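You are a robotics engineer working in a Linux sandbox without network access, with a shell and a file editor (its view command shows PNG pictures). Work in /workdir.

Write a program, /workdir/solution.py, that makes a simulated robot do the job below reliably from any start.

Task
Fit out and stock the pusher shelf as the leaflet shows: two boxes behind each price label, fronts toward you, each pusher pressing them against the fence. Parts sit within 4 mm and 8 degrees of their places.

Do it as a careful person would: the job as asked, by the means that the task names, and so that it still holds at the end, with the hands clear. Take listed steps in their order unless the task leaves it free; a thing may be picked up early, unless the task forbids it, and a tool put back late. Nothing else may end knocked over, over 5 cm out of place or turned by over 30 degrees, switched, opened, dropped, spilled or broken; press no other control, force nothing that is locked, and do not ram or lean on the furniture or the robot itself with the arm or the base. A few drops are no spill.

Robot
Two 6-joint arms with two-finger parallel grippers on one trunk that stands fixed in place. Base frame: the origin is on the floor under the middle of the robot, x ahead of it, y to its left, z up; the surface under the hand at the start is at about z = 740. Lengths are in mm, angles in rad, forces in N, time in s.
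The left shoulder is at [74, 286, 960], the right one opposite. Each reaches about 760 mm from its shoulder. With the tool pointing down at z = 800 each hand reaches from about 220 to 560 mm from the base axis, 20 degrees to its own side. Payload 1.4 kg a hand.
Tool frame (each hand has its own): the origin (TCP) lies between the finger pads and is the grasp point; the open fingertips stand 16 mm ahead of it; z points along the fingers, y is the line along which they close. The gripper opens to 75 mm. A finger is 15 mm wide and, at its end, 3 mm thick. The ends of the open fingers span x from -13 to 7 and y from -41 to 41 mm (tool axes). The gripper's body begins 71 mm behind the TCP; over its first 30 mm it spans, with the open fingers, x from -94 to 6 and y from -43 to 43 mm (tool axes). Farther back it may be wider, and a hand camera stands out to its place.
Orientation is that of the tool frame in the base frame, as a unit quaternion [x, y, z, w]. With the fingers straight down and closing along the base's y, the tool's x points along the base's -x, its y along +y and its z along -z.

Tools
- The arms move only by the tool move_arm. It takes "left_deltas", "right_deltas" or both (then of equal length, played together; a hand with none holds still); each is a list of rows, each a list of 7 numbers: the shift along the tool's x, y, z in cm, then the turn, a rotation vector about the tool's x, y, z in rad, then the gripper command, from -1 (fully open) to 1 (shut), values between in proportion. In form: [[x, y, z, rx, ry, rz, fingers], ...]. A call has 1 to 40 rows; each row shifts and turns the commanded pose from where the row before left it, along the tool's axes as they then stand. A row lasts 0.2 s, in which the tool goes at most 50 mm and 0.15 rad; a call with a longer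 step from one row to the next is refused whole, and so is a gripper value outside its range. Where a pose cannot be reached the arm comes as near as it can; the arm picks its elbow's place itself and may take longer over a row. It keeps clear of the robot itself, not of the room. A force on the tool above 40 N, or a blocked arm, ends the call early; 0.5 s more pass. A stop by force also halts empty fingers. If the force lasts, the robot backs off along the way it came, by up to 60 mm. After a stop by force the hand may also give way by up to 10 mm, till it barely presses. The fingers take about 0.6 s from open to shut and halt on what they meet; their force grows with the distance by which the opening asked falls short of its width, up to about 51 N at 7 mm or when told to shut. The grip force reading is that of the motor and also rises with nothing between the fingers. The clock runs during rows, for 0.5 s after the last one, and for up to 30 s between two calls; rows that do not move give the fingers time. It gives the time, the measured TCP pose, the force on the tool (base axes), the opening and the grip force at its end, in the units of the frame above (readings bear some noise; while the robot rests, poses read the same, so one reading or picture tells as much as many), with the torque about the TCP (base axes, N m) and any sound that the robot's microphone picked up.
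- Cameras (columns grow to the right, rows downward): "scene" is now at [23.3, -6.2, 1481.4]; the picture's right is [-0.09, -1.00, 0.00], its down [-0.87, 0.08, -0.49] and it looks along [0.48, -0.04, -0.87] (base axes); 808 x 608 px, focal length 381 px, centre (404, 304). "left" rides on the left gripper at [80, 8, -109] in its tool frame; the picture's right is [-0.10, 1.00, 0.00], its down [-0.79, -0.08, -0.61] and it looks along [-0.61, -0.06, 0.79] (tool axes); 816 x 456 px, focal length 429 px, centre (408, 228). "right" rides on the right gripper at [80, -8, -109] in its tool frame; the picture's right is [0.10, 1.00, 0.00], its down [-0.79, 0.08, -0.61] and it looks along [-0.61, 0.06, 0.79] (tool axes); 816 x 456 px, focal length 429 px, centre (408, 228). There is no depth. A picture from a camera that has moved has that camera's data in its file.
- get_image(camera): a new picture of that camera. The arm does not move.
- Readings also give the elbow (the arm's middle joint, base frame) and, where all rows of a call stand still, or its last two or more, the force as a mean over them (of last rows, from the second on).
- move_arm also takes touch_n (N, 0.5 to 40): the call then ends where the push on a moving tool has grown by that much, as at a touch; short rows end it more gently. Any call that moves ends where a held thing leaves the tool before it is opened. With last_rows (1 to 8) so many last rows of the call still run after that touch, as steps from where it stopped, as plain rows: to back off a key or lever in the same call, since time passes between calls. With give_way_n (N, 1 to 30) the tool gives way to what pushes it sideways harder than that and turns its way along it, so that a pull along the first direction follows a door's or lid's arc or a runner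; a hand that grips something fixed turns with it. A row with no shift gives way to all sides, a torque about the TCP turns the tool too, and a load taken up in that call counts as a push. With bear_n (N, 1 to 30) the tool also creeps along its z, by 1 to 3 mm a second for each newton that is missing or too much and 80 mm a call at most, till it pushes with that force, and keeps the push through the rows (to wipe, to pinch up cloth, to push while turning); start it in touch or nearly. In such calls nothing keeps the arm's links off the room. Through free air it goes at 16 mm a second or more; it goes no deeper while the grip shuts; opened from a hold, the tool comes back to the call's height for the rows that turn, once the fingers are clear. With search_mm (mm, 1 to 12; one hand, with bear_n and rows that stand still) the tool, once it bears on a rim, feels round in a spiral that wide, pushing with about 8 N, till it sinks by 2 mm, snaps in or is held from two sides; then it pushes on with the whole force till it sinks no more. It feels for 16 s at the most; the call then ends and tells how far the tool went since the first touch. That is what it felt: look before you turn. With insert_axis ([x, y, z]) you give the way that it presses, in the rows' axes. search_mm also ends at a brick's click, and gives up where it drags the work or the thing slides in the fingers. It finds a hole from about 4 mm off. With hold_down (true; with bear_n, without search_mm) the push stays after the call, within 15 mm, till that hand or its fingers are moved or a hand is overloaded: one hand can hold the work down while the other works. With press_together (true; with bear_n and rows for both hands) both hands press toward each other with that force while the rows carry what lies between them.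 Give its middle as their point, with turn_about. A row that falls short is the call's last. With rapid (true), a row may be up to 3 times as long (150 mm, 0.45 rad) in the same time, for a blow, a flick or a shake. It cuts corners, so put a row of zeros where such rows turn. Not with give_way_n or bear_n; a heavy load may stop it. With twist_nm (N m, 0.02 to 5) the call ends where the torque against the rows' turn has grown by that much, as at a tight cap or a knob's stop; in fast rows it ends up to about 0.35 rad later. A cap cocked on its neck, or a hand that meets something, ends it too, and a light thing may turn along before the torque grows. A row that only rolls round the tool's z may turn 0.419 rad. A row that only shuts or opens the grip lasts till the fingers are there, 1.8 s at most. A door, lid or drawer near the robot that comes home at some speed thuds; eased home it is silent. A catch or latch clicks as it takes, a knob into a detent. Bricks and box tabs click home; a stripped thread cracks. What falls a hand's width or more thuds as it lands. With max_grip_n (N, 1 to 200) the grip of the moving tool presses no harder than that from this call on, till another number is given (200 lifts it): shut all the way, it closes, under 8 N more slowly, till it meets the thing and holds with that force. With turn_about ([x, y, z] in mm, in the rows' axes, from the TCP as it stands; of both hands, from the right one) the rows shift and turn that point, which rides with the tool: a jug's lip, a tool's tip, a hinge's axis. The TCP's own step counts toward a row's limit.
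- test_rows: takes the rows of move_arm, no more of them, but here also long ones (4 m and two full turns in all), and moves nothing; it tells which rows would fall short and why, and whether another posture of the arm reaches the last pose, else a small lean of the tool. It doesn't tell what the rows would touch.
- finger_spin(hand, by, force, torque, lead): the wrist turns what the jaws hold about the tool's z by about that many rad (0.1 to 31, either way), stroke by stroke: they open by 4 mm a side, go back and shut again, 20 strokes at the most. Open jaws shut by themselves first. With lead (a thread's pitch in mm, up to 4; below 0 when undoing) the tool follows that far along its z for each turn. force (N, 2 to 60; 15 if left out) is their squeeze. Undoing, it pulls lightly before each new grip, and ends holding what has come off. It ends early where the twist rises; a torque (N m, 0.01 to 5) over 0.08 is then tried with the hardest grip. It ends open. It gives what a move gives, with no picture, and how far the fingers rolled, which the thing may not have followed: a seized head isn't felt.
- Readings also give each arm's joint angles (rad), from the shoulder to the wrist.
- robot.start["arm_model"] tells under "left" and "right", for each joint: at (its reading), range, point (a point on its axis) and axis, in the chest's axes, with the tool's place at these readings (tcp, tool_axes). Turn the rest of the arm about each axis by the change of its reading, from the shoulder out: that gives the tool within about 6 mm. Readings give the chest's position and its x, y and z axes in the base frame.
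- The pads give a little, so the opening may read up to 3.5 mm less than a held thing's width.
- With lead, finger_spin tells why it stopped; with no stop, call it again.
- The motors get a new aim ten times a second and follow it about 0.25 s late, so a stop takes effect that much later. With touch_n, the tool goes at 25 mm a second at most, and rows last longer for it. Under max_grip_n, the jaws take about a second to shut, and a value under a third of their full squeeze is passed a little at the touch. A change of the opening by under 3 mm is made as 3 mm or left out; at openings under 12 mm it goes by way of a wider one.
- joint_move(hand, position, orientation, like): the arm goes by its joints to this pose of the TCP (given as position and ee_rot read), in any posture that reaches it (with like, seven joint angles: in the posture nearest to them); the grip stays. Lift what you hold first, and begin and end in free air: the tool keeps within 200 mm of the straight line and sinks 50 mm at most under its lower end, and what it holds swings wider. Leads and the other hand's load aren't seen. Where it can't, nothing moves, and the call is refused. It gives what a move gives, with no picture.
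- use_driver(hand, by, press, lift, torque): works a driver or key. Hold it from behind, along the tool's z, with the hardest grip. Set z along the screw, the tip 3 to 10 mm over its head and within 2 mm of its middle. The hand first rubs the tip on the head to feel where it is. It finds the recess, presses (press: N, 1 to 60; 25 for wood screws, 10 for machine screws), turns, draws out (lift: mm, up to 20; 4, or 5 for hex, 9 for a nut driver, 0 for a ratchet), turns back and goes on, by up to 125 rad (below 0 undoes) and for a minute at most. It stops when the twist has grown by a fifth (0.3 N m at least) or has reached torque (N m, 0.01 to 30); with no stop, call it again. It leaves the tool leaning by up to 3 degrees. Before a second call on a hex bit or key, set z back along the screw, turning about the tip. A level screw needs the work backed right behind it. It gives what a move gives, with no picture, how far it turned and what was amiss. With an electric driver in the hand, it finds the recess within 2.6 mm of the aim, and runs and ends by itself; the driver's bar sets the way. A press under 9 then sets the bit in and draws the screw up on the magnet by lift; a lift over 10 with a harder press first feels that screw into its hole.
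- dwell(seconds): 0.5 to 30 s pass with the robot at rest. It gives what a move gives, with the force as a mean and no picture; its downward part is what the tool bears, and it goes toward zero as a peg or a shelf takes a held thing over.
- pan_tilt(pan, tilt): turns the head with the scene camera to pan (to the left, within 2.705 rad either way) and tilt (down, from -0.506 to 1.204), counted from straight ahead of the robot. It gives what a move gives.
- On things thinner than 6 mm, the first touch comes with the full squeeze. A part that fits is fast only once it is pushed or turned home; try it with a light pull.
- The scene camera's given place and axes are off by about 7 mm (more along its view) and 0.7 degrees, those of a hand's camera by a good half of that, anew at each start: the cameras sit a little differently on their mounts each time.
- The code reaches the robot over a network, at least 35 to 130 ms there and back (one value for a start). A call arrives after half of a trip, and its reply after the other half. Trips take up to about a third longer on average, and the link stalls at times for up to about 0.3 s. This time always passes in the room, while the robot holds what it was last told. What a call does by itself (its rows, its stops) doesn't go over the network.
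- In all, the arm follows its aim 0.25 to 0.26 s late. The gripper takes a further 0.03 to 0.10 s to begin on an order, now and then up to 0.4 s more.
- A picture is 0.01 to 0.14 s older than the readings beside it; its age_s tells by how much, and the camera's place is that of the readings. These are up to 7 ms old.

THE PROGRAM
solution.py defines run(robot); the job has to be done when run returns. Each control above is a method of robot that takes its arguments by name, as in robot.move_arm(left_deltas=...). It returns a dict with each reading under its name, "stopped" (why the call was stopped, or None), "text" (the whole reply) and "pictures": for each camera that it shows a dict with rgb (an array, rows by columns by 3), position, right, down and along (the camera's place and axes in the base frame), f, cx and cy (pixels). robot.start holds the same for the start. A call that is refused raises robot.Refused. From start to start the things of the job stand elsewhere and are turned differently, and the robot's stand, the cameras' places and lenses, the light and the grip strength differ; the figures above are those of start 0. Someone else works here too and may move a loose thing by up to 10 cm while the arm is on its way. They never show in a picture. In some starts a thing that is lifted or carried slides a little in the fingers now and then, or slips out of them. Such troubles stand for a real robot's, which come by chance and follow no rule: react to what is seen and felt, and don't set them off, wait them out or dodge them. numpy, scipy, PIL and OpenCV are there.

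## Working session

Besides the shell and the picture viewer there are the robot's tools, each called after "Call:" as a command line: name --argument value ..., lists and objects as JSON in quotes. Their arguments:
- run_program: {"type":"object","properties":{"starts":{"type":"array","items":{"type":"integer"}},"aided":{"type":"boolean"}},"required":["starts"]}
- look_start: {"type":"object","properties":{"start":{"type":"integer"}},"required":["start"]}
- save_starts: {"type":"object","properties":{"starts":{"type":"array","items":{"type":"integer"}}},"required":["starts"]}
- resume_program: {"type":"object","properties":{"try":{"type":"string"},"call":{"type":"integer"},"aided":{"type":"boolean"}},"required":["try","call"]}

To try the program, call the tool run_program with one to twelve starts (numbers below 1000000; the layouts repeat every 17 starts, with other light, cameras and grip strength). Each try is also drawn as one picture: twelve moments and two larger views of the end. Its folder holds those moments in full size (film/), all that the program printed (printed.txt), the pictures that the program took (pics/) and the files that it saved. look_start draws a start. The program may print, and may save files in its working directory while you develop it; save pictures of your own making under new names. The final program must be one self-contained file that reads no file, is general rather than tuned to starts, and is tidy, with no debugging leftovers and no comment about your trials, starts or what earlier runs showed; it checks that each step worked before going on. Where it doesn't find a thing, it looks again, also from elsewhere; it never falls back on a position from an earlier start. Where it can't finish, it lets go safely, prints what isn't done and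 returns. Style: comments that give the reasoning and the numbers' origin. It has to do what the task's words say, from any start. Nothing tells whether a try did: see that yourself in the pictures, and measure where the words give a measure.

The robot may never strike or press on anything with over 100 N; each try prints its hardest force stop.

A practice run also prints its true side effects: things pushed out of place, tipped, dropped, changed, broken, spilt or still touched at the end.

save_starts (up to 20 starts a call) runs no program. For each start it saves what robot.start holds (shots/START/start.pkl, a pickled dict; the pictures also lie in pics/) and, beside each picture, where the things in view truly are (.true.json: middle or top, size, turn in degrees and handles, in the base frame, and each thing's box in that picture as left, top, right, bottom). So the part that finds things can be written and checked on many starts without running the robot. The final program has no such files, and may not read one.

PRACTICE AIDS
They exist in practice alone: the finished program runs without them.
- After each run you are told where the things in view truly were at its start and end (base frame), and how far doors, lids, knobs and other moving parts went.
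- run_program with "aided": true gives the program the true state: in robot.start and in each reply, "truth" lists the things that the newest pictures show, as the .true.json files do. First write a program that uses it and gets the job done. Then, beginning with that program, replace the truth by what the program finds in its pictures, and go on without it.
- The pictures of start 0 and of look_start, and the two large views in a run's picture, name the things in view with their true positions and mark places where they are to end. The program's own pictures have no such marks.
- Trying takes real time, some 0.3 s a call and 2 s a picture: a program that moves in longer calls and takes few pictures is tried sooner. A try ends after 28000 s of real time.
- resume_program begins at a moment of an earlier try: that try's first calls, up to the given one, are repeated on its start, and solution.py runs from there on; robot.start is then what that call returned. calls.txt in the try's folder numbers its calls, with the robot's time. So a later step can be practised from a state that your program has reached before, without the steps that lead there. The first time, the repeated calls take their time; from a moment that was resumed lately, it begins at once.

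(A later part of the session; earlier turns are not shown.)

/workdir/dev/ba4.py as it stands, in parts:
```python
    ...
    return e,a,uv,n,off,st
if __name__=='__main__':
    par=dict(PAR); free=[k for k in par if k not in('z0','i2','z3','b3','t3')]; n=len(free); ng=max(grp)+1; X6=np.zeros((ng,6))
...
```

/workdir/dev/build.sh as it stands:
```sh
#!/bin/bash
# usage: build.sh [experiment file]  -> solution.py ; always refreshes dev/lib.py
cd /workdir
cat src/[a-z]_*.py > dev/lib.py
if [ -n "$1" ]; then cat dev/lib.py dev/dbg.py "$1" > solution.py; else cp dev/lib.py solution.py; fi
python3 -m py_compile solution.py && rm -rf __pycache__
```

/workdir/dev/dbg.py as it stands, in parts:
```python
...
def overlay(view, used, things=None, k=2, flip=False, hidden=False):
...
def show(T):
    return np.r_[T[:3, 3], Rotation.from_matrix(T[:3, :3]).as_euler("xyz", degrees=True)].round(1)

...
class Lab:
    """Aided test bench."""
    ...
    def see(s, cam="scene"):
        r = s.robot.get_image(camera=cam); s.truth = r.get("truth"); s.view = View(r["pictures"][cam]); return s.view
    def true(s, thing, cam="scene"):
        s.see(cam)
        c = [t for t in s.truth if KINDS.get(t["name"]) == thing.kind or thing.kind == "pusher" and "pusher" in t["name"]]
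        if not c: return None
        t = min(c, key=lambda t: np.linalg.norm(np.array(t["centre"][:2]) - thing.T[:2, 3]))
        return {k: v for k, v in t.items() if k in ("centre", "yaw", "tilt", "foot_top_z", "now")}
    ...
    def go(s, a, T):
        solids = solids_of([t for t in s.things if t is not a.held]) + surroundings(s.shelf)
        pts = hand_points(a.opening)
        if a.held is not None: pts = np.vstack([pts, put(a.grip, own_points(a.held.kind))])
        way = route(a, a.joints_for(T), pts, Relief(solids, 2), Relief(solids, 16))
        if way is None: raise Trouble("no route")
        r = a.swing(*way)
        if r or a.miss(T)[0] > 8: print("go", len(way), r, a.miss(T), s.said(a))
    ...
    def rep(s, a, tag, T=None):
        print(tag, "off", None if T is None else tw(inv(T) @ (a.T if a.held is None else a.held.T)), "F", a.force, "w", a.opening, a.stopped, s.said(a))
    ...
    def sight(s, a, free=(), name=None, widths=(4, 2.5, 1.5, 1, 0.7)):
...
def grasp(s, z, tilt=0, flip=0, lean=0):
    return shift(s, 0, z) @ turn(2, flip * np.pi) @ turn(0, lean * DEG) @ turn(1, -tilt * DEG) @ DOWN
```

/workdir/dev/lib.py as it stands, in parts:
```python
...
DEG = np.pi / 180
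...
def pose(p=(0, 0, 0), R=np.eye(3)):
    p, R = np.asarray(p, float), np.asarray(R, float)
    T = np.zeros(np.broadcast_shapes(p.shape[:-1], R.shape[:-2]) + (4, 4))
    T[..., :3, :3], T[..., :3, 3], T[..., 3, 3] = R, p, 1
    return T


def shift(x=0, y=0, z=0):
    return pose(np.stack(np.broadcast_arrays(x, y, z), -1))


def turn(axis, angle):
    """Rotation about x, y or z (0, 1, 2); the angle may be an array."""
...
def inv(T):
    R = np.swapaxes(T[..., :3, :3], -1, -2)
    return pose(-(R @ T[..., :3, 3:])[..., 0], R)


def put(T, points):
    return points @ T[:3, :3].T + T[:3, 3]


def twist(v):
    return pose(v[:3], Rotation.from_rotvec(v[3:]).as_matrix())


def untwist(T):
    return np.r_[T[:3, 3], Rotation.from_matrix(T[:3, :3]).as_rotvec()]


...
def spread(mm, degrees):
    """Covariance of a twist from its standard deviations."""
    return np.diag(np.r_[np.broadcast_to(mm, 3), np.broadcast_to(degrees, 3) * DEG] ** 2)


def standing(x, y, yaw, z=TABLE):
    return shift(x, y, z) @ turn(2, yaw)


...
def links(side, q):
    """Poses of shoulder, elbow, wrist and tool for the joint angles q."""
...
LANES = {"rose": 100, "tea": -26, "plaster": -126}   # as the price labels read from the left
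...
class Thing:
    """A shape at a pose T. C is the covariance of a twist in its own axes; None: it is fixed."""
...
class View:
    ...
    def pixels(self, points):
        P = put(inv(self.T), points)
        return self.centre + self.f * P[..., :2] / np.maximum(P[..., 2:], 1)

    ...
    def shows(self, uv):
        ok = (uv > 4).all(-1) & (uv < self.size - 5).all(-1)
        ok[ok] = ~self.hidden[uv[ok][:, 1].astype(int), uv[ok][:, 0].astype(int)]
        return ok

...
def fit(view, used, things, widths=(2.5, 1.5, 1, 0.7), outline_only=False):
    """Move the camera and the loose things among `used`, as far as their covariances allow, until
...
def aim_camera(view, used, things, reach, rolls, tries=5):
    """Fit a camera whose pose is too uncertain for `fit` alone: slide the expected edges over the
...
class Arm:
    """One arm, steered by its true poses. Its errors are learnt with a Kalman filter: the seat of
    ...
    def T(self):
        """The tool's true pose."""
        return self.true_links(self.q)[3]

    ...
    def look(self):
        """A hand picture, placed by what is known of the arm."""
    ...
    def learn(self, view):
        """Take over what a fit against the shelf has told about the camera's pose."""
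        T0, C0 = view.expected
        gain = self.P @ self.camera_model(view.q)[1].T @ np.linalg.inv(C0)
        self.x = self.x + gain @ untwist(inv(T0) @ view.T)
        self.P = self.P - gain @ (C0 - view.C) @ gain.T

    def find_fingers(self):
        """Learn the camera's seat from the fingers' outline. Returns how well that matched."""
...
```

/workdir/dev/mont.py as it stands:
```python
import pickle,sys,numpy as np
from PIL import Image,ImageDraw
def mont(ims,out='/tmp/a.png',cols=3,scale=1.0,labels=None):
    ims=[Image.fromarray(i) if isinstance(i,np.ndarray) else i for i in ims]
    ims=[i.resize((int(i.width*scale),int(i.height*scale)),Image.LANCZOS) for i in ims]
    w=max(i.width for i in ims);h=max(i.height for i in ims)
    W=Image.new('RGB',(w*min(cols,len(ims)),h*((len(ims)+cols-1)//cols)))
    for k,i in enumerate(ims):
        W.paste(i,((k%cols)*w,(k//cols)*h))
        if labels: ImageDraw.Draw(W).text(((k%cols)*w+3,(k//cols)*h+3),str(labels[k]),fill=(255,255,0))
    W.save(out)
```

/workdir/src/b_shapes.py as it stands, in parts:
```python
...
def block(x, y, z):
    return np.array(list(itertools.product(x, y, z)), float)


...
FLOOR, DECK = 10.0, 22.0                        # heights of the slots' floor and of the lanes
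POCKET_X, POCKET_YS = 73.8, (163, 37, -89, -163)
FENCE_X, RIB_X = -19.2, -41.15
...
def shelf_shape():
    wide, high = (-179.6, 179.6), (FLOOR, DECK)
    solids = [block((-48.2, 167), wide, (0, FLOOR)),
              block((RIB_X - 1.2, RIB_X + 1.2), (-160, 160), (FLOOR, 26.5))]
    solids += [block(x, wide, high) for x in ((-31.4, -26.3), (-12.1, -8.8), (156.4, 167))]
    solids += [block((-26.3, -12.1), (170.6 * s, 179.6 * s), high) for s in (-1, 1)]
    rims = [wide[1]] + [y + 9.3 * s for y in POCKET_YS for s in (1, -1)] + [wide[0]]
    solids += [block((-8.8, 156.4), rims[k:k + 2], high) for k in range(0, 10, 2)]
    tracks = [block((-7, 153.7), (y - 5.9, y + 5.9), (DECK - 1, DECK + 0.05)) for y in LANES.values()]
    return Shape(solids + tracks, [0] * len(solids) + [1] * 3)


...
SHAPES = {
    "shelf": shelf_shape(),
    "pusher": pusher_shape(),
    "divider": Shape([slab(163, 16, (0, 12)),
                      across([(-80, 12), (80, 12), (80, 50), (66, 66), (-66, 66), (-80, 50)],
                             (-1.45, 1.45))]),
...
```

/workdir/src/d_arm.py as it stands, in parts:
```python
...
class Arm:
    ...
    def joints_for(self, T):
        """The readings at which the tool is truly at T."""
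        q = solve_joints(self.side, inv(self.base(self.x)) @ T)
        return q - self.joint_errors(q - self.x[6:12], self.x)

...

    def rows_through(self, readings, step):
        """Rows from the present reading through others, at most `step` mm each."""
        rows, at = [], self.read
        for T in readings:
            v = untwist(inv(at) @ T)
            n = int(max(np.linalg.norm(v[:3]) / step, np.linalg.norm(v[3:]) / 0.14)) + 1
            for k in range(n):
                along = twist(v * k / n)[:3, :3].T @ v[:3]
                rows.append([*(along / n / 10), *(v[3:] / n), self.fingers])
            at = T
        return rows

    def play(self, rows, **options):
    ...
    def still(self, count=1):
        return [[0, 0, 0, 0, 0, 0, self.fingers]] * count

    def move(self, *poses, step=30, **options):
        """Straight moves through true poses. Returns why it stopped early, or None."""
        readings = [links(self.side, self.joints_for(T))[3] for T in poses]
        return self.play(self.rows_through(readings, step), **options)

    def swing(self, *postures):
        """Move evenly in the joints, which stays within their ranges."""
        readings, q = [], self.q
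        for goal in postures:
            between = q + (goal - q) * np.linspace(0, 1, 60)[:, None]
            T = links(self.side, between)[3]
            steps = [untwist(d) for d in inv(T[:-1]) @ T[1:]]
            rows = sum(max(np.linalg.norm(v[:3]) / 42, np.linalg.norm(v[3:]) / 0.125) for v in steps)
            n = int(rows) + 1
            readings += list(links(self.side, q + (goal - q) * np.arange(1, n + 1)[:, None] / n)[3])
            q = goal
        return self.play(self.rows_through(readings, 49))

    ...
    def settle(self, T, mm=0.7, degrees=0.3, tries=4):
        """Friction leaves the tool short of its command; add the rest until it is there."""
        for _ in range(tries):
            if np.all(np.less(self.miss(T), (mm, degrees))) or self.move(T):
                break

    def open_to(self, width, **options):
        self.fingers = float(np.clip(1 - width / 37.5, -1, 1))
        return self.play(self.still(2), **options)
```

```bash
cd /workdir; cut -c1-200 runs/007_start13/printed.txt | head -48; cd runs/007_start13; python3 -c "
import sys,glob;sys.path.insert(0,'/workdir/dev')
from mont import mont
from PIL import Image
f=sorted(glob.glob('o*.jpg'))[:4];mont([Image.open(x) for x in f],cols=2,labels=f)"
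```

```text
right fingers 0.6710167318079527
 look None [0.59 0.55 0.49 0.73] [864  44 121   8] inn [ 0.93  3.65  1.42 -3.85  0.91 -3.65] []
 look None [0.53 0.   0.5  0.51] [771   0  75 122] inn [-6.21  2.1  -2.63 -0.87  1.18 -0.07] []
 look None [0.58 0.63 0.67 0.61] [1035   67   93  163] inn [-1.09 -1.89  1.21 -0.87 -0.17  0.04] []
 look None [0.6  0.   0.59 0.62] [928   0 139 104] inn [-1.08 -0.42  0.25 -0.05 -0.37 -0.29] []
 look None [0.66 0.57 0.57 0.54] [779 115 135 166] inn [-0.71 -0.68  1.43 -0.2   0.16 -0.07] []
right [-12.2    1.78   3.45] [-0.28 -0.59 -0.02 -0.03 -0.23  0.38 -3.81 -0.71 -4.56  0.    0.06  0.09  0.64  1.01  0.  ] [ 5.65  0.79 -2.34] [ 0.46  0.02 -0.03]
 look pre [0.62 0.   0.71 0.47 0.71] [617   0  16  51 152] inn [-0.54  0.03  0.1  -0.03  0.16 -0.  ] [array([-0.7 , -0.18, -0.  ,  0.  ,  0.  ,  0.38])]
 look pre2 [0.59 0.   0.   0.45 0.65] [613   0   0 103 207] inn [-0.2   0.25  0.2  -0.05  0.05  0.03] [array([-0.1 , -0.01, -0.  , -0.  , -0.  ,  0.05])]
None
at grasp off [ 0.91  0.01  0.63 -0.07  0.11 -0.27] F [-0.5  1.1 -1.1] w 30.1 None []
shut off [ 1.47  0.09  0.42  0.02  0.46 -0.15] F [-0.2  0.3  0. ] w 2.1 None []
lifted off None F [-1.9  0.3 -1.8] w 2.1 None []
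[ 419.8 -276.4  798.6   -0.     0.3    6.6] {'centre': [421.0, -277.0, 832.0], 'yaw': -84.0, 'tilt': 0, 'foot_top_z': [798.0, 865.0]}
 look hover [0.6 0.  0.  0. ] [757   0   0   0] inn [ 0.19  0.03 -1.18 -0.04  0.01  0.03] []
 look low [0.59 0.33 0.   0.  ] [773  56   0   0] inn [-0.32 -0.24 -0.42 -0.06  0.01 -0.02] []
above off [-0.08 -0.75 13.41  0.03  0.07 -0.29] F [-7.5 -4.3 -0.3] w 2.1 None []
{'centre': [431.0, -14.0, 797.0], 'yaw': -90.0, 'tilt': 0, 'foot_top_z': [764.0, 830.0]}
down off [ 0.9   1.23 11.17  0.43 -0.48 -0.17] F [1.8 0.8 0.3] w 2.1 stopped in row 4 (right hand): the force on the tool changed by as much as was asked; the commanded pose now lies on the row's line
{'centre': [433.0, -13.0, 794.0], 'yaw': -90.0, 'tilt': 0, 'foot_top_z': [761.0, 828.0]}
pressed off [10.67  2.8   4.99  1.68 -6.38  0.05] F [-0.2 -3.7  9.8] w 2.1 None ['the right tool went since the first touch: [6.8, -0.8, -4.7]']
{'centre': [441.0, -14.0, 789.0], 'yaw': -90.0, 'tilt': 5, 'foot_top_z': [750.0, 829.0]}
goal [429.8 -13.  750.    0.    0.    0. ] {'centre': [441.0, -13.0, 789.0], 'yaw': -90.0, 'tilt': 5, 'foot_top_z': [750.0, 829.0]}
 look pre [0.6  0.   0.   0.42 0.75] [508   0   0  34 149] inn [-0.7  -0.11 -0.04 -0.01 -0.17  0.01] [array([-1.14, -0.06, -0.  ,  0.  ,  0.  ,  0.1 ])]
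 look pre2 [0.57 0.   0.   0.58 0.65] [537   0   0  34 199] inn [ 0.28 -0.03  0.13 -0.01  0.03 -0.06] [array([-0.14, -0.09, -0.  ,  0.  ,  0.  ,  0.01])]
None
at grasp off [ 0.47  0.18  0.93 -0.    0.05  0.22] F [-0.3  0.2 -1.1] w 30.1 None []
shut off [ 0.3   0.09  1.12  0.   -0.12  0.21] F [ 1.5  1.  -0.5] w 2.1 None []
lifted off None F [-0.7  0.  -2.2] w 2.1 None []
[ 410.5 -324.2  797.6    0.     0.1   -2. ] {'centre': [411.0, -326.0, 831.0], 'yaw': -92.0, 'tilt': 0, 'foot_top_z': [798.0, 864.0]}
 look hover [0.64 0.   0.   0.  ] [520   0   0   0] inn [-0.15  0.07  0.02  0.02 -0.04  0.  ] []
 look low [0.64 0.   0.33 0.  ] [575   0  55   0] inn [-0.03  0.15 -0.08  0.01  0.11  0.04] []
above off [-0.17  0.33 15.12 -0.14 -0.07  0.09] F [-2.7 -1.2 -0.9] w 2.1 None []
{'centre': [431.0, -140.0, 799.0], 'yaw': -90.0, 'tilt': 0, 'foot_top_z': [766.0, 832.0]}
down off [ 5.1   0.28 10.45  0.19 -0.97  0.03] F [ 4.9  2.6 -0.2] w 2.1 stopped in row 4 (right hand): the force on the tool changed by as much as was asked; the commanded pose now lies on the row's l
{'centre': [435.0, -139.0, 794.0], 'yaw': -90.0, 'tilt': 1, 'foot_top_z': [759.0, 828.0]}
pressed off [ 4.47  1.61  9.51  0.19 -1.22  0.13] F [ 0.6 -0.8  4.6] w 2.1 None []
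{'centre': [435.0, -139.0, 793.0], 'yaw': -90.0, 'tilt': 1, 'foot_top_z': [758.0, 828.0]}
goal [ 429.8 -139.   750.     0.     0.     0. ] {'centre': [434.0, -139.0, 789.0], 'yaw': -90.0, 'tilt': 4, 'foot_top_z': [750.0, 828.0]}
 look pre [0.45 0.   0.   0.   0.61] [166   0   0   0 149] inn [-0.18 -0.12 -0.06  0.02 -0.08 -0.1 ] [array([-0.78,  0.66,  0.  ,  0.  ,  0.  ,  0.12])]
 look pre2 [0.44 0.   0.   0.   0.68] [121   0   0   0 202] inn [-0.02 -0.26  0.07 -0.03  0.04 -0.07] [array([-0.08, -0.17, -0.  , -0.  ,  0.  ,  0.09])]
None
at grasp off [ 0.28  0.16 -0.17  0.06  0.18 -0.  ] F [-1.2 -0.1 -0.4] w 30.1 None []
shut off [ 0.34  0.33 -0.61  0.05  0.47  0.  ] F [-1.7  0.8 -0.2] w 2.1 None []
lifted off None F [ 6.5 -1.5 -1.4] w 2.1 None []
[ 420.4 -409.4  799.1   -0.     0.   -14.9] {'centre': [421.0, -410.0, 832.0], 'yaw': -105.0, 'tilt': 0, 'foot_top_z': [799.0, 866.0]}
 look hover [0.75 0.   0.37 0.  ] [335   0   1   0] inn [ 0.01 -0.22  0.06  0.03  0.07  0.05] []
 look low [0.68 0.   0.63 0.6 ] [370   0  18  31] inn [-0.83 -0.1   0.39 -0.07 -0.09  0.12] []
```

View /tmp/a.png

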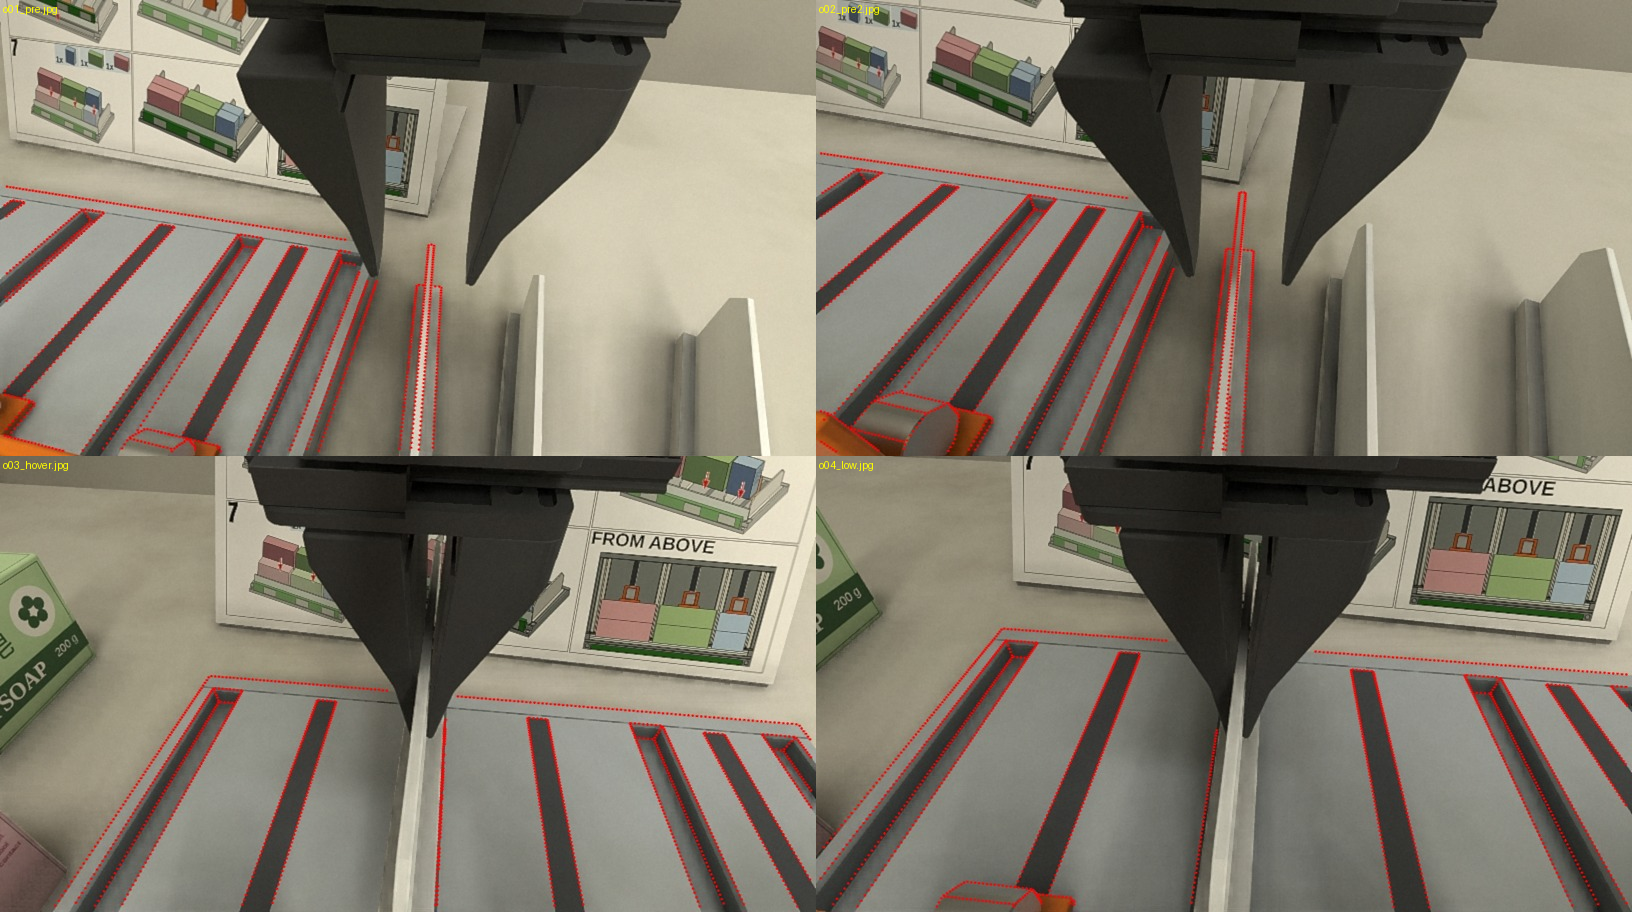

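```bash
cd /workdir; cat > /tmp/t3.py <<'E'
import sys,pickle,time
sys.path.insert(0,'/workdir/dev')
exec(open('/workdir/dev/lib.py').read()+open('/workdir/dev/dbg.py').read())
from mont import mont
L=pickle.load(open('/workdir/runs/004_start13/log.pkl','rb'))
class R:
    def __init__(s): s.start=pickle.load(open('/workdir/shots/13/start.pkl','rb'))
    def get_image(s,camera): return {'pictures':{camera:s.cur['pic']}}
r=R()
shelf=Thing('shelf',standing(356,-50,0)); ps=[Thing('pusher',shelf.T@shift(y=y)) for y in LANES.values()]
fixed=[shelf]+ps
V=[]
for name in('right','left'):
    a=Arm(r,name); E=[l for l in L if l['cam']==name]
    r.cur=E[0]; a.find_fingers()
    for l in E:
        r.cur=l; v=a.look(); sd=np.sqrt(np.diag(v.C))
        if sd[3:].max()>1*DEG: m0=aim_camera(v,fixed,fixed,75,np.arange(-9,10,3))
        m,c=fit(v,fixed,fixed,(4,2.5,1.5,1,0.7))
        if c[0]>100: a.learn(v); V.append((l['name'],v))
def crops(P,n=6,half=45,k=5):
    P=put(shelf.T,np.array(P,float)); out=[]
    for nm,v in V:
        uv=v.pixels(P[None])
        if v.shows(uv)[0] and (uv>half).all() and (uv<v.size-half).all(): out.append((np.linalg.norm(v.T[:3,3]-P),nm,v,uv[0]))
    out.sort(key=lambda o:o[0]); ims=[];lab=[]
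    for d,nm,v,(u,w) in out[:n]:
        im=overlay(v,fixed,k=k); u,w=int(u*k),int(w*k); c=im[w-half*k:w+half*k,u-half*k:u+half*k][::-1,::-1]
        ims.append(c.copy()); lab.append(f'{nm} {d:.0f} {(v.T[:3,3]-P).round()}')
    return ims,lab
if __name__=='__main__':
    a,la=crops([160,-172,18],4); b,lb=crops([160,172,18],4)
    mont(a+b,cols=4,labels=la+lb)
E
OMP_NUM_THREADS=1 python3 /tmp/t3.py
```

```text
(no output)
```

View /tmp/a.png

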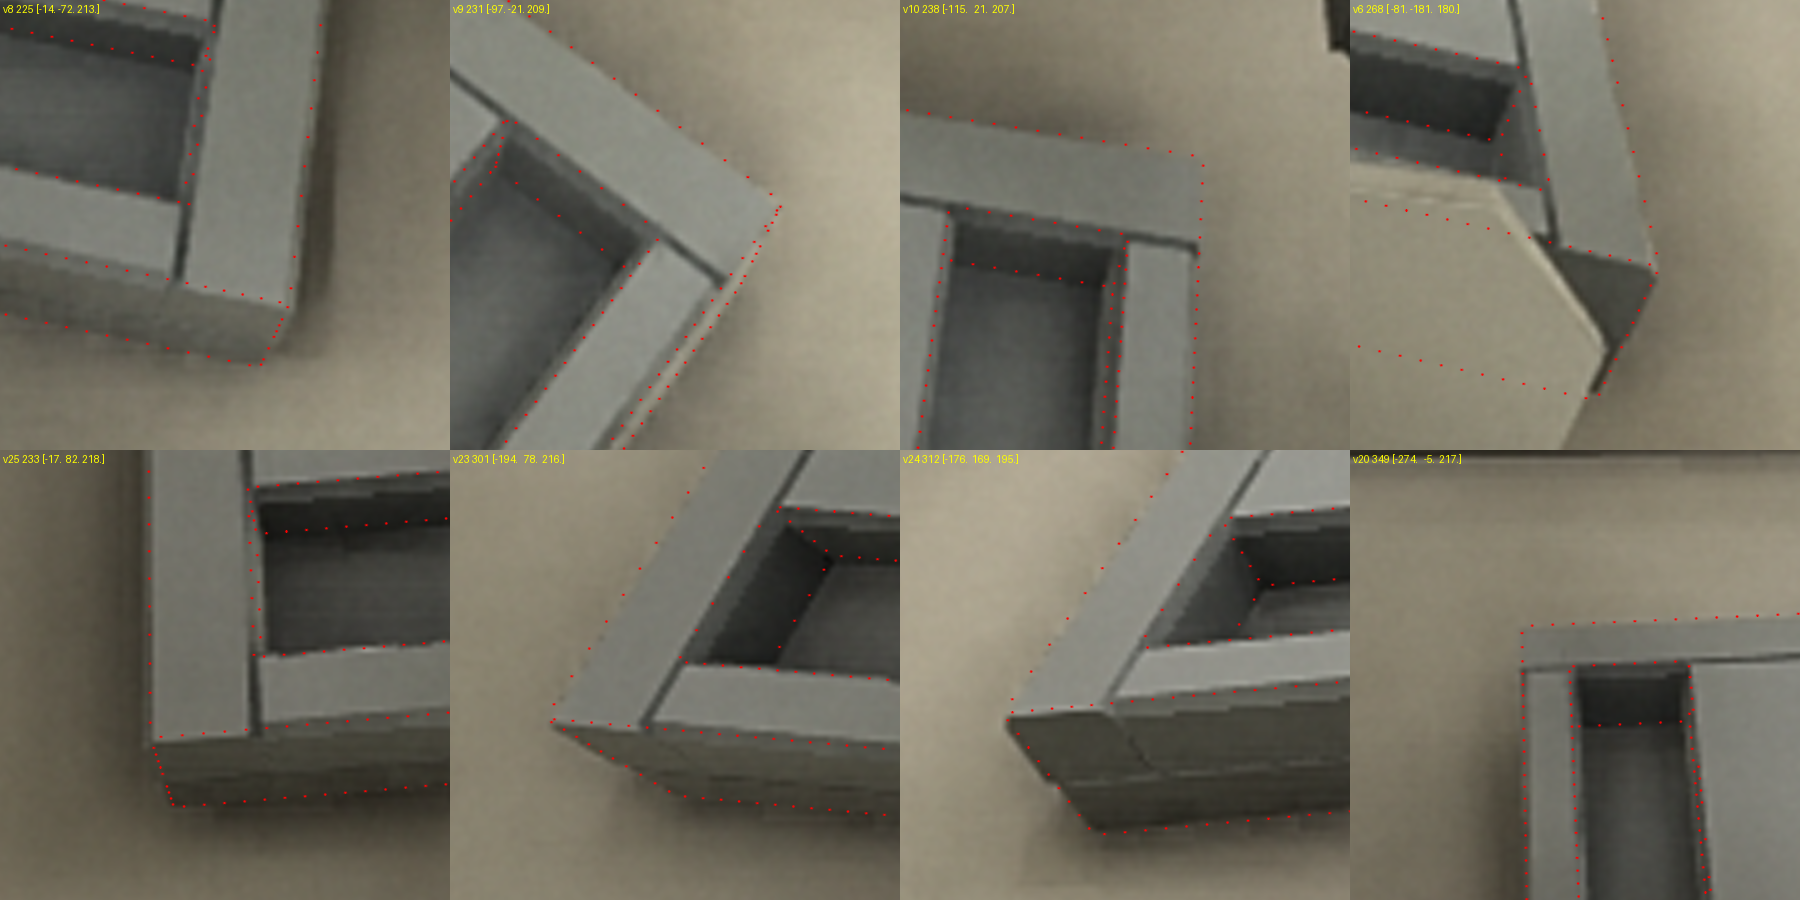

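```bash
cd /workdir; python3 - <<'E'
import re
p='src/b_shapes.py'; s=open(p).read()
s=s.replace("(-179.6, 179.6)","(-179.2, 179.2)").replace("block((-48.2, 167), wide","block((-48, 166.7), wide").replace("(RIB_X - 1.2, RIB_X + 1.2), (-160, 160), (FLOOR, 26.5)","(RIB_X - 1, RIB_X + 1), (-160, 160), (FLOOR, 26.8)")
s=s.replace("((-31.4, -26.3), (-12.1, -8.8), (156.4, 167))","((-31.2, -26.4), (-12, -9.1), (156.7, 166.7))").replace("block((-26.3, -12.1), (170.6 * s, 179.6 * s)","block((-26.4, -12), (170.6 * s, 179.2 * s)").replace("y + 9.3 * s","y + 9.4 * s").replace("block((-8.8, 156.4), rims","block((-9.1, 156.7), rims")
open(p,'w').write(s)
p='src/d_arm.py'; s=open(p).read()
s=s.replace('''    def rows_through(self, readings, step):
        """Rows from the present reading through others, at most `step` mm each."""
        rows, at = [], self.read
''','''    def rows_through(self, readings, step):
        """Rows that lead from the first reading through the others, at most `step` mm each."""
        rows, (at, *readings) = [], readings
''').replace('''        readings = [links(self.side, self.joints_for(T))[3] for T in poses]
        return self.play(self.rows_through(readings, step), **options)
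''','''        readings = [self.read] + [links(self.side, self.joints_for(T))[3] for T in poses]
        stopped = self.play(self.rows_through(readings, step), **options)
        self.aim = self.read if stopped else readings[-1]
        return stopped

    def relax(self):
        """After a move that pressed on something, bring the command back to where the tool is."""
        self.play(self.rows_through([self.aim, self.read], 10))
        self.aim = self.read
''').replace("readings, q = [], self.q","readings, q = [self.read], self.q")
open(p,'w').write(s)
E
cat >> dev/dbg.py <<'E'

def pick(L, a, d, G, width=30, name=None):
    a.open_to(width)
    L.go(a, shift(z=90) @ d.T @ G)
    d.C = spread((3, 3, 0), (0, 0, 2)); L.sight(a, [d], name)
    a.move(shift(z=45) @ d.T @ G); L.sight(a, [d]); d.C = None
    a.move(d.T @ G, step=15); a.settle(d.T @ G)
    a.open_to(0); a.play(a.still(2)); L.rep(a, "shut", d.T @ G)
    v = untwist(inv(G) @ inv(d.T) @ a.T); v[[1, 3, 5]] = 0
    a.held, a.grip = d, inv(G @ twist(v))
    a.move(shift(z=60) @ a.T); print("lifted", show(d.T), L.true(d), a.opening)

def cornered(goal, kind, end, side, d, pitch, roll):
    c = SHAPES[kind].high * [end, side, 0]
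    return goal @ pose(c + np.array(d) * [end, side, 1]) @ turn(1, end * pitch * DEG) @ turn(0, -side * roll * DEG) @ pose(-c)
E
cat > dev/e2.py <<'E'
def run(robot):
    L = Lab(robot, ("right",)); a = L.arms["right"]
    ds = sorted([t for t in L.loose if t.kind == "divider"], key=lambda t: -t.T[1, 3])
    for k, (d, y, end, roll, tilt) in enumerate(zip(ds, (37, -89, -163), (-1, 1, -1), (10, 10, 0), (10, 10, 10))):
        pick(L, a, d, grasp(0, 46, tilt))
        goal = L.shelf.T @ shift(POCKET_X, y, FLOOR); H = inv(a.grip)
        L.go(a, shift(z=50) @ goal @ H); L.sight(a)
        for ex, ey in ((0, 0), (2.5, 2.5), (-2.5, -2.5), (2.5, -2.5), (-2.5, 2.5), (0, 0)):
            g = goal @ shift(ex, ey)
            W = lambda d, p, r: cornered(g, "divider", end, 1, d, p, r) @ H
            if roll:
                way = [W((-5, -4, 17), 3, roll), W((-5, -4, 2), 3, roll), W((6, 6, 2), 3, roll), W((6, 3, 0), 3, 0), W((5, 0, -6), 0, 0)]
            else:
                way = [W((-6, 0, 17), 3, 0), W((-6, 0, 4), 3, 0), W((-4, 5, 4), 3, 0), W((0, -5, 4), 3, 0), W((6, 0, 2), 3, 0), W((5, 0, -6), 0, 0)]
            a.move(way[0], step=15); a.settle(way[0])
            a.move(*way[1:], step=3); L.rep(a, f"e{end} r{roll} {ex} {ey}", goal); print("    ", L.true(d))
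            a.relax()
            if (ex, ey) != (0, 0) or not hasattr(d, "z"):
                d.z = 1; a.move(shift(z=25) @ a.T, step=8); L.rep(a, "     out", goal)
        a.held = None; a.open_to(30); a.move(shift(z=70) @ a.T); print("goal", show(goal), L.true(d))
E
dev/build.sh dev/e2.py
```

```text
(no output)
```

Call:
run_program --starts '[13]' --aided true

```text
start 13: the program ran to its end; ended at 270 s after 211 calls; force stops 0; side effects: none; picture: runs/008_start13/film.png
truly, at the start (base frame, mm): shelf divider middle [423.0, -276.0, 773.0], turned -84.0 degrees; shelf divider middle [413.0, -325.0, 773.0], turned -92.0 degrees; shelf divider middle [421.0, -410.0, 773.0], turned -105.0 degrees; shelf divider middle [252.0, -491.0, 773.0], turned -92.0 degrees; front fence middle [265.0, -46.0, 763.0], turned -88.0 degrees; rose soap box middle [252.0, 217.0, 781.0], turned -92.0 degrees; rose soap box middle [384.0, 210.0, 781.0], turned -91.0 degrees; tea soap box middle [323.0, 230.0, 781.0], turned -92.0 degrees; tea soap box middle [498.0, 257.0, 781.0], turned 2.0 degrees; plaster box middle [210.0, 339.0, 785.0], turned -85.0 degrees; plaster box middle [282.0, 387.0, 785.0], turned -115.0 degrees; price strip middle [222.0, -129.0, 755.0], turned -88.0 degrees; right pusher middle [356.0, -176.0, 788.0], slid to -0.0 (shut 0.0, open 135.0); left pusher middle [356.0, 50.0, 788.0], slid to -0.0 (shut 0.0, open 135.0); middle pusher middle [356.0, -76.0, 788.0], slid to -0.0 (shut 0.0, open 135.0); leaflet middle [688.0, -49.0, 873.0], turned -93.0 degrees
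truly, at the end (base frame, mm): shelf divider middle [430.0, -13.0, 783.0], turned -90.0 degrees; shelf divider middle [430.0, -139.0, 783.0], turned -90.0 degrees; shelf divider middle [436.0, -213.0, 789.0], turned -90.0 degrees; shelf divider middle [252.0, -491.0, 773.0], turned -92.0 degrees; front fence middle [265.0, -46.0, 763.0], turned -88.0 degrees; rose soap box middle [252.0, 217.0, 781.0], turned -92.0 degrees; rose soap box middle [384.0, 210.0, 781.0], turned -91.0 degrees; tea soap box middle [323.0, 230.0, 781.0], turned -92.0 degrees; tea soap box middle [498.0, 257.0, 781.0], turned 2.0 degrees; plaster box middle [210.0, 339.0, 785.0], turned -85.0 degrees; plaster box middle [282.0, 387.0, 785.0], turned -115.0 degrees; price strip middle [222.0, -129.0, 755.0], turned -88.0 degrees; right pusher middle [356.0, -176.0, 788.0], slid to -0.0 (shut 0.0, open 135.0); middle pusher middle [356.0, -76.0, 788.0], slid to -0.0 (shut 0.0, open 135.0); left pusher middle [356.0, 50.0, 788.0], slid to -0.0 (shut 0.0, open 135.0); leaflet middle [688.0, -49.0, 873.0], turned -93.0 degrees
truly, parts that move: right pusher slides from 0 (shut) to 135 (open) mm: -0 at the start, -0 to -0 on the way, -0 at the end; left pusher slides from 0 (shut) to 135 (open) mm: -0 at the start, -0 to -0 on the way, -0 at the end; middle pusher slides from 0 (shut) to 135 (open) mm: -0 at the start, -0 to -0 on the way, -0 at the end
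0, 797.0], 'yaw': -90.0, 'tilt': 2, 'foot_top_z': [762.0, 833.0]}
goal [ 429.8 -139.   750.     0.     0.     0. ] {'centre': [430.0, -139.0, 783.0], 'yaw': -90.0, 'tilt': 0, 'foot_top_z': [750.0, 816.0]}
 look None [0.57 0.   0.   0.   0.66] [164   0   0   0 163] inn [ 0.03  0.07 -0.04 -0.04  0.08  0.02] [array([-1.25,  0.8 , -0.  ,  0.  ,  0.  ,  0.16])]
 look None [0.56 0.   0.   0.   0.7 ] [111   0   0   0 222] inn [-0.56 -0.11  0.18 -0.02 -0.12  0.04] [array([ 0.05,  0.11,  0.  , -0.  ,  0.  ,  0.04])]
shut off [ 1.64 -0.37  1.47  0.09  0.06 -0.13] F [ 1.  -0.2  0.9] w 2.1 None []
lifted [ 419.3 -410.1  797.6   -0.1    0.1  -14.9] {'centre': [421.0, -410.0, 831.0], 'yaw': -105.0, 'tilt': 0, 'foot_top_z': [798.0, 864.0]} 2.1
 look None [0.72 0.   0.47 0.  ] [380   0   6   0] inn [-0.04  0.38 -0.45 -0.02 -0.07 -0.02] []
e-1 r0 0 0 off [-1.85  0.7   0.79  0.03 -0.66  0.01] F [-1.4  0.2  1.1] w 2.1 None []
     {'centre': [429.0, -213.0, 784.0], 'yaw': -90.0, 'tilt': 1, 'foot_top_z': [750.0, 818.0]}
     out off [-2.74 -0.27 22.86 -0.21 -0.17  0.1 ] F [-0.2  0.5 -1.2] w 2.1 None []
e-1 r0 2.5 2.5 off [ 9.27  3.68 11.13 -0.12 -2.3   0.26] F [-0.1 -1.2  9.1] w 2.1 None []
     {'centre': [440.0, -211.0, 795.0], 'yaw': -90.0, 'tilt': 0, 'foot_top_z': [762.0, 828.0]}
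     out off [ 5.86  3.46 31.27 -0.33 -1.65  0.07] F [ 0.2 -0.9 -1. ] w 2.1 None []
e-1 r0 -2.5 -2.5 off [ 3.34 -2.27 11.18  0.28 -2.43  0.23] F [-3.6 -1.2  7.6] w 2.1 None []
     {'centre': [433.0, -216.0, 795.0], 'yaw': -90.0, 'tilt': 0, 'foot_top_z': [762.0, 828.0]}
     out off [ 2.87 -3.43 33.79  0.36 -2.4   0.14] F [-0.6 -0.2 -2.5] w 2.1 None []
e-1 r0 2.5 -2.5 off [ 7.95 -1.86 11.04  0.03 -2.48  0.12] F [-3.8 -1.1  7.8] w 2.1 None []
     {'centre': [438.0, -216.0, 795.0], 'yaw': -90.0, 'tilt': 0, 'foot_top_z': [762.0, 828.0]}
     out off [ 5.93 -1.46 31.97 -0.17 -1.53  0.24] F [ 6.5  0.6 -1.6] w 2.1 None []
e-1 r0 -2.5 2.5 off [ 4.41  4.04 11.2   0.22 -2.36  0.15] F [-2.6 -1.4  6.5] w 2.1 None []
     {'centre': [435.0, -211.0, 795.0], 'yaw': -90.0, 'tilt': 0, 'foot_top_z': [762.0, 828.0]}
     out off [ 5.72  3.26 33.97  0.27 -2.57 -0.02] F [ 4.9  1.1 -2. ] w 2.1 None []
e-1 r0 0 0 off [ 7.04  1.82 10.48 -0.16 -2.68 -0.05] F [-7.3 -2.6  8. ] w 2.1 None []
     {'centre': [437.0, -213.0, 795.0], 'yaw': -90.0, 'tilt': 0, 'foot_top_z': [761.0, 828.0]}
goal [ 429.8 -213.   750.     0.     0.     0. ] {'centre': [436.0, -213.0, 789.0], 'yaw': -90.0, 'tilt': 4, 'foot_top_z': [750.0, 828.0]}
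```

```bash
cd /workdir; grep -v "^ look" $(ls -d runs/* | tail -1)/printed.txt | cut -c1-150 | head -42
```

```text
right fingers 0.6842119807014986
right [-12.33   1.69   3.12] [-0.19 -0.62 -0.02 -0.04 -0.16  0.25 -3.73 -0.63 -4.61  0.    0.07  0.09  0.62  1.41  0.  ] [ 5.77  0.86 -2.37] [ 0.47 -0
shut off [-0.16 -0.17  0.3  -0.22  0.03  0.01] F [-1.   1.1 -0.4] w 2.1 None []
lifted [ 422.2 -277.   795.7    0.2    0.4    6.5] {'centre': [423.0, -277.0, 829.0], 'yaw': -84.0, 'tilt': 1, 'foot_top_z': [795.0, 862.0]} 2.1
e-1 r10 0 0 off [-2.21  1.82  0.76  0.16 -0.84  0.16] F [-7.1 -4.7  2.2] w 2.1 None []
     {'centre': [429.0, -13.0, 784.0], 'yaw': -90.0, 'tilt': 1, 'foot_top_z': [750.0, 819.0]}
     out off [-4.07 -0.06 20.22 -0.28 -0.44  0.26] F [-0.4  0.4 -2.7] w 2.1 None []
e-1 r10 2.5 2.5 off [-1.36  0.95  1.13 -0.21 -0.9   0.11] F [-4.3 -2.3  1. ] w 2.1 None []
     {'centre': [429.0, -13.0, 784.0], 'yaw': -90.0, 'tilt': 1, 'foot_top_z': [750.0, 819.0]}
     out off [-2.43 -0.81 22.05 -0.51 -0.77  0.09] F [-0.9 -0.9 -2.3] w 2.1 None []
e-1 r10 -2.5 -2.5 off [-1.65  0.37  1.8   0.66 -1.48 -0.23] F [-2.3 -1.7  1.5] w 2.1 None []
     {'centre': [429.0, -13.0, 785.0], 'yaw': -90.0, 'tilt': 2, 'foot_top_z': [750.0, 821.0]}
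     out off [-3.49 -0.94 20.91  0.17 -0.99 -0.25] F [-7.4 -5.7 -1.4] w 2.1 None []
e-1 r10 2.5 -2.5 off [-0.7  -0.72  0.79  0.17 -0.8  -0.  ] F [-2.7 -1.3  0.2] w 2.1 None []
     {'centre': [429.0, -14.0, 784.0], 'yaw': -90.0, 'tilt': 1, 'foot_top_z': [750.0, 818.0]}
     out off [-2.52 -0.6  22.85 -0.07 -0.48  0.11] F [-5.3 -4.1 -1.1] w 2.1 None []
e-1 r10 -2.5 2.5 off [-2.33  1.66  2.09 -0.27 -1.68  0.04] F [-3.8 -3.5  1.7] w 2.1 None []
     {'centre': [429.0, -13.0, 786.0], 'yaw': -90.0, 'tilt': 2, 'foot_top_z': [750.0, 821.0]}
     out off [-2.95  0.68 25.76 -0.36 -1.75  0.13] F [-3.3 -2.1 -2.3] w 2.1 None []
e-1 r10 0 0 off [-1.37  0.34  0.57  0.51 -1.02 -0.15] F [-7.3 -6.1  3.1] w 2.1 None []
     {'centre': [429.0, -13.0, 784.0], 'yaw': -90.0, 'tilt': 1, 'foot_top_z': [750.0, 819.0]}
goal [429.8 -13.  750.    0.    0.    0. ] {'centre': [430.0, -13.0, 783.0], 'yaw': -90.0, 'tilt': 0, 'foot_top_z': [750.0, 816.0]}
shut off [ 1.15 -0.08  0.71  0.01  0.09  0.01] F [-0.4 -0.4  0.7] w 2.1 None []
lifted [ 409.1 -324.8  796.9    0.     0.5   -1.9] {'centre': [410.0, -326.0, 830.0], 'yaw': -92.0, 'tilt': 0, 'foot_top_z': [797.0, 864.0]} 2.1
e1 r10 0 0 off [ 0.47 -0.2   8.91  0.13  0.52 -0.03] F [-0.2  0.4  2.6] w 2.1 None []
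     {'centre': [431.0, -139.0, 789.0], 'yaw': -90.0, 'tilt': 1, 'foot_top_z': [756.0, 823.0]}
     out off [-2.58 -0.7  32.8   0.14  0.73  0.16] F [ 0.6  0.5 -1. ] w 2.1 None []
e1 r10 2.5 2.5 off [ 0.06  1.36  1.32 -0.32  1.2   0.17] F [1.  1.5 3.4] w 2.1 None []
     {'centre': [431.0, -139.0, 785.0], 'yaw': -90.0, 'tilt': 1, 'foot_top_z': [750.0, 820.0]}
     out off [-2.36  1.14 23.97 -0.6   1.89  0.28] F [-0.4 -1.3 -1.1] w 2.1 None []
e1 r10 -2.5 -2.5 off [ 1.21 -2.87 10.85 -0.67  0.21  0.01] F [0.4 0.8 9. ] w 2.1 None []
     {'centre': [431.0, -142.0, 795.0], 'yaw': -90.0, 'tilt': 1, 'foot_top_z': [762.0, 828.0]}
     out off [ 0.19 -4.53 32.03 -1.09  0.36 -0.04] F [ 5.4  2.  -1.8] w 2.1 None []
e1 r10 2.5 -2.5 off [13.86  2.12 13.11  0.91 -1.63  0.04] F [4.4 1.4 5.8] w 2.1 None []
     {'centre': [443.0, -138.0, 797.0], 'yaw': -90.0, 'tilt': 2, 'foot_top_z': [762.0, 832.0]}
     out off [12.88  2.41 38.21  0.88 -1.95 -0.04] F [ 0.1  0.7 -1.5] w 2.1 None []
e1 r10 -2.5 2.5 off [-2.98  1.64  7.39  0.27  1.12  0.13] F [ 2.2 -0.2  7.3] w 2.1 None []
     {'centre': [428.0, -139.0, 791.0], 'yaw': -90.0, 'tilt': 3, 'foot_top_z': [755.0, 828.0]}
     out off [-5.76  2.   28.21  0.26  1.61  0.15] F [ 5.2  1.6 -1.7] w 2.1 None []
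e1 r10 0 0 off [ 2.29 -0.89 13.2  -0.74  0.61 -0.04] F [-1.8  0.7  8.7] w 2.1 None []
     {'centre': [433.0, -140.0, 797.0], 'yaw': -90.0, 'tilt': 2, 'foot_top_z': [762.0, 833.0]}
goal [ 429.8 -139.   750.     0.     0.     0. ] {'centre': [430.0, -139.0, 783.0], 'yaw': -90.0, 'tilt': 0, 'foot_top_z': [750.0, 816.0]}
```

```bash
cd /workdir; sed -i 's/POCKET_X, POCKET_YS = 73.8/POCKET_X, POCKET_YS = 74/' src/b_shapes.py; cat > dev/e3.py <<'E'
def run(robot):
    L = Lab(robot, ("right",)); a = L.arms["right"]
    d = [t for t in L.loose if t.kind == "fence"][0]
    pick(L, a, d, grasp(0, 33, 0, 1), 24, "fence")
    goal = L.shelf.T @ standing(FENCE_X, 0, -np.pi / 2, FLOOR); H = inv(a.grip)
    L.go(a, shift(z=50, x=-15) @ goal @ H); L.sight(a, name="hover")
    trials = ((0, 0), (2.5, 2), (-2.5, -2), (2.5, -2), (-2.5, 2), (0, 0))
    for k, (ex, ey) in enumerate(trials):
        g = goal @ shift(ex, ey)
        W = lambda d, p, r: cornered(g, "fence", 1, -1, d, p, r) @ H
        way = [W((-5, -2.5, 17), 2, 8), W((-5, -2.5, 3), 2, 8), W((6, 6, 3), 2, 8), W((6, 3, 0), 2, 0), W((5, 1, -6), 0, 0)]
        a.move(way[0], step=15); a.settle(way[0])
        a.move(*way[1:], step=3); L.rep(a, f"fence {ex} {ey}", goal); print("    ", L.true(d))
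        a.relax()
        if k < 5: a.move(shift(z=25) @ a.T, step=8)
    a.held = None; a.open_to(14); a.move(shift(z=70) @ a.T); print("goal", show(goal), L.true(d)); d.T = goal
    d = [t for t in L.loose if t.kind == "strip"][0]
    pick(L, a, d, grasp(0, 29, 0, 1), 30, "strip")
    goal = L.shelf.T @ standing(RIB_X, 0, -np.pi / 2, FLOOR); H = inv(a.grip)
    L.go(a, shift(z=50, x=-15) @ goal @ H); L.sight(a, name="hover")
    for k, (ex, ey) in enumerate(trials):
        g = goal @ shift(ex, ey * 0.75)
        W = lambda d, p, r: cornered(g, "strip", 1, 1, d, p, r) @ H
        way = [W((0, 2, 21), 1.5, 8), W((0, 2, 10), 1.5, 8), W((0, -7, 9), 1.5, 8), W((0, -2, 3), 1.5, 0), W((0, -1, -6), 0, 0)]
        a.move(way[0], step=15); a.settle(way[0])
        a.move(*way[1:], step=3); L.rep(a, f"strip {ex} {ey}", goal); print("    ", L.true(d))
        if k == 0: L.sight(a, name="seated")
        a.relax()
        if k < 5: a.move(shift(z=30) @ a.T, step=8); L.rep(a, "   out", goal)
    a.held = None; a.open_to(18); a.move(shift(z=70) @ a.T); print("goal", show(goal), L.true(d)); d.T = goal
    L.sight(a, name="end")
E
dev/build.sh dev/e3.py
```

```text
(no output)
```

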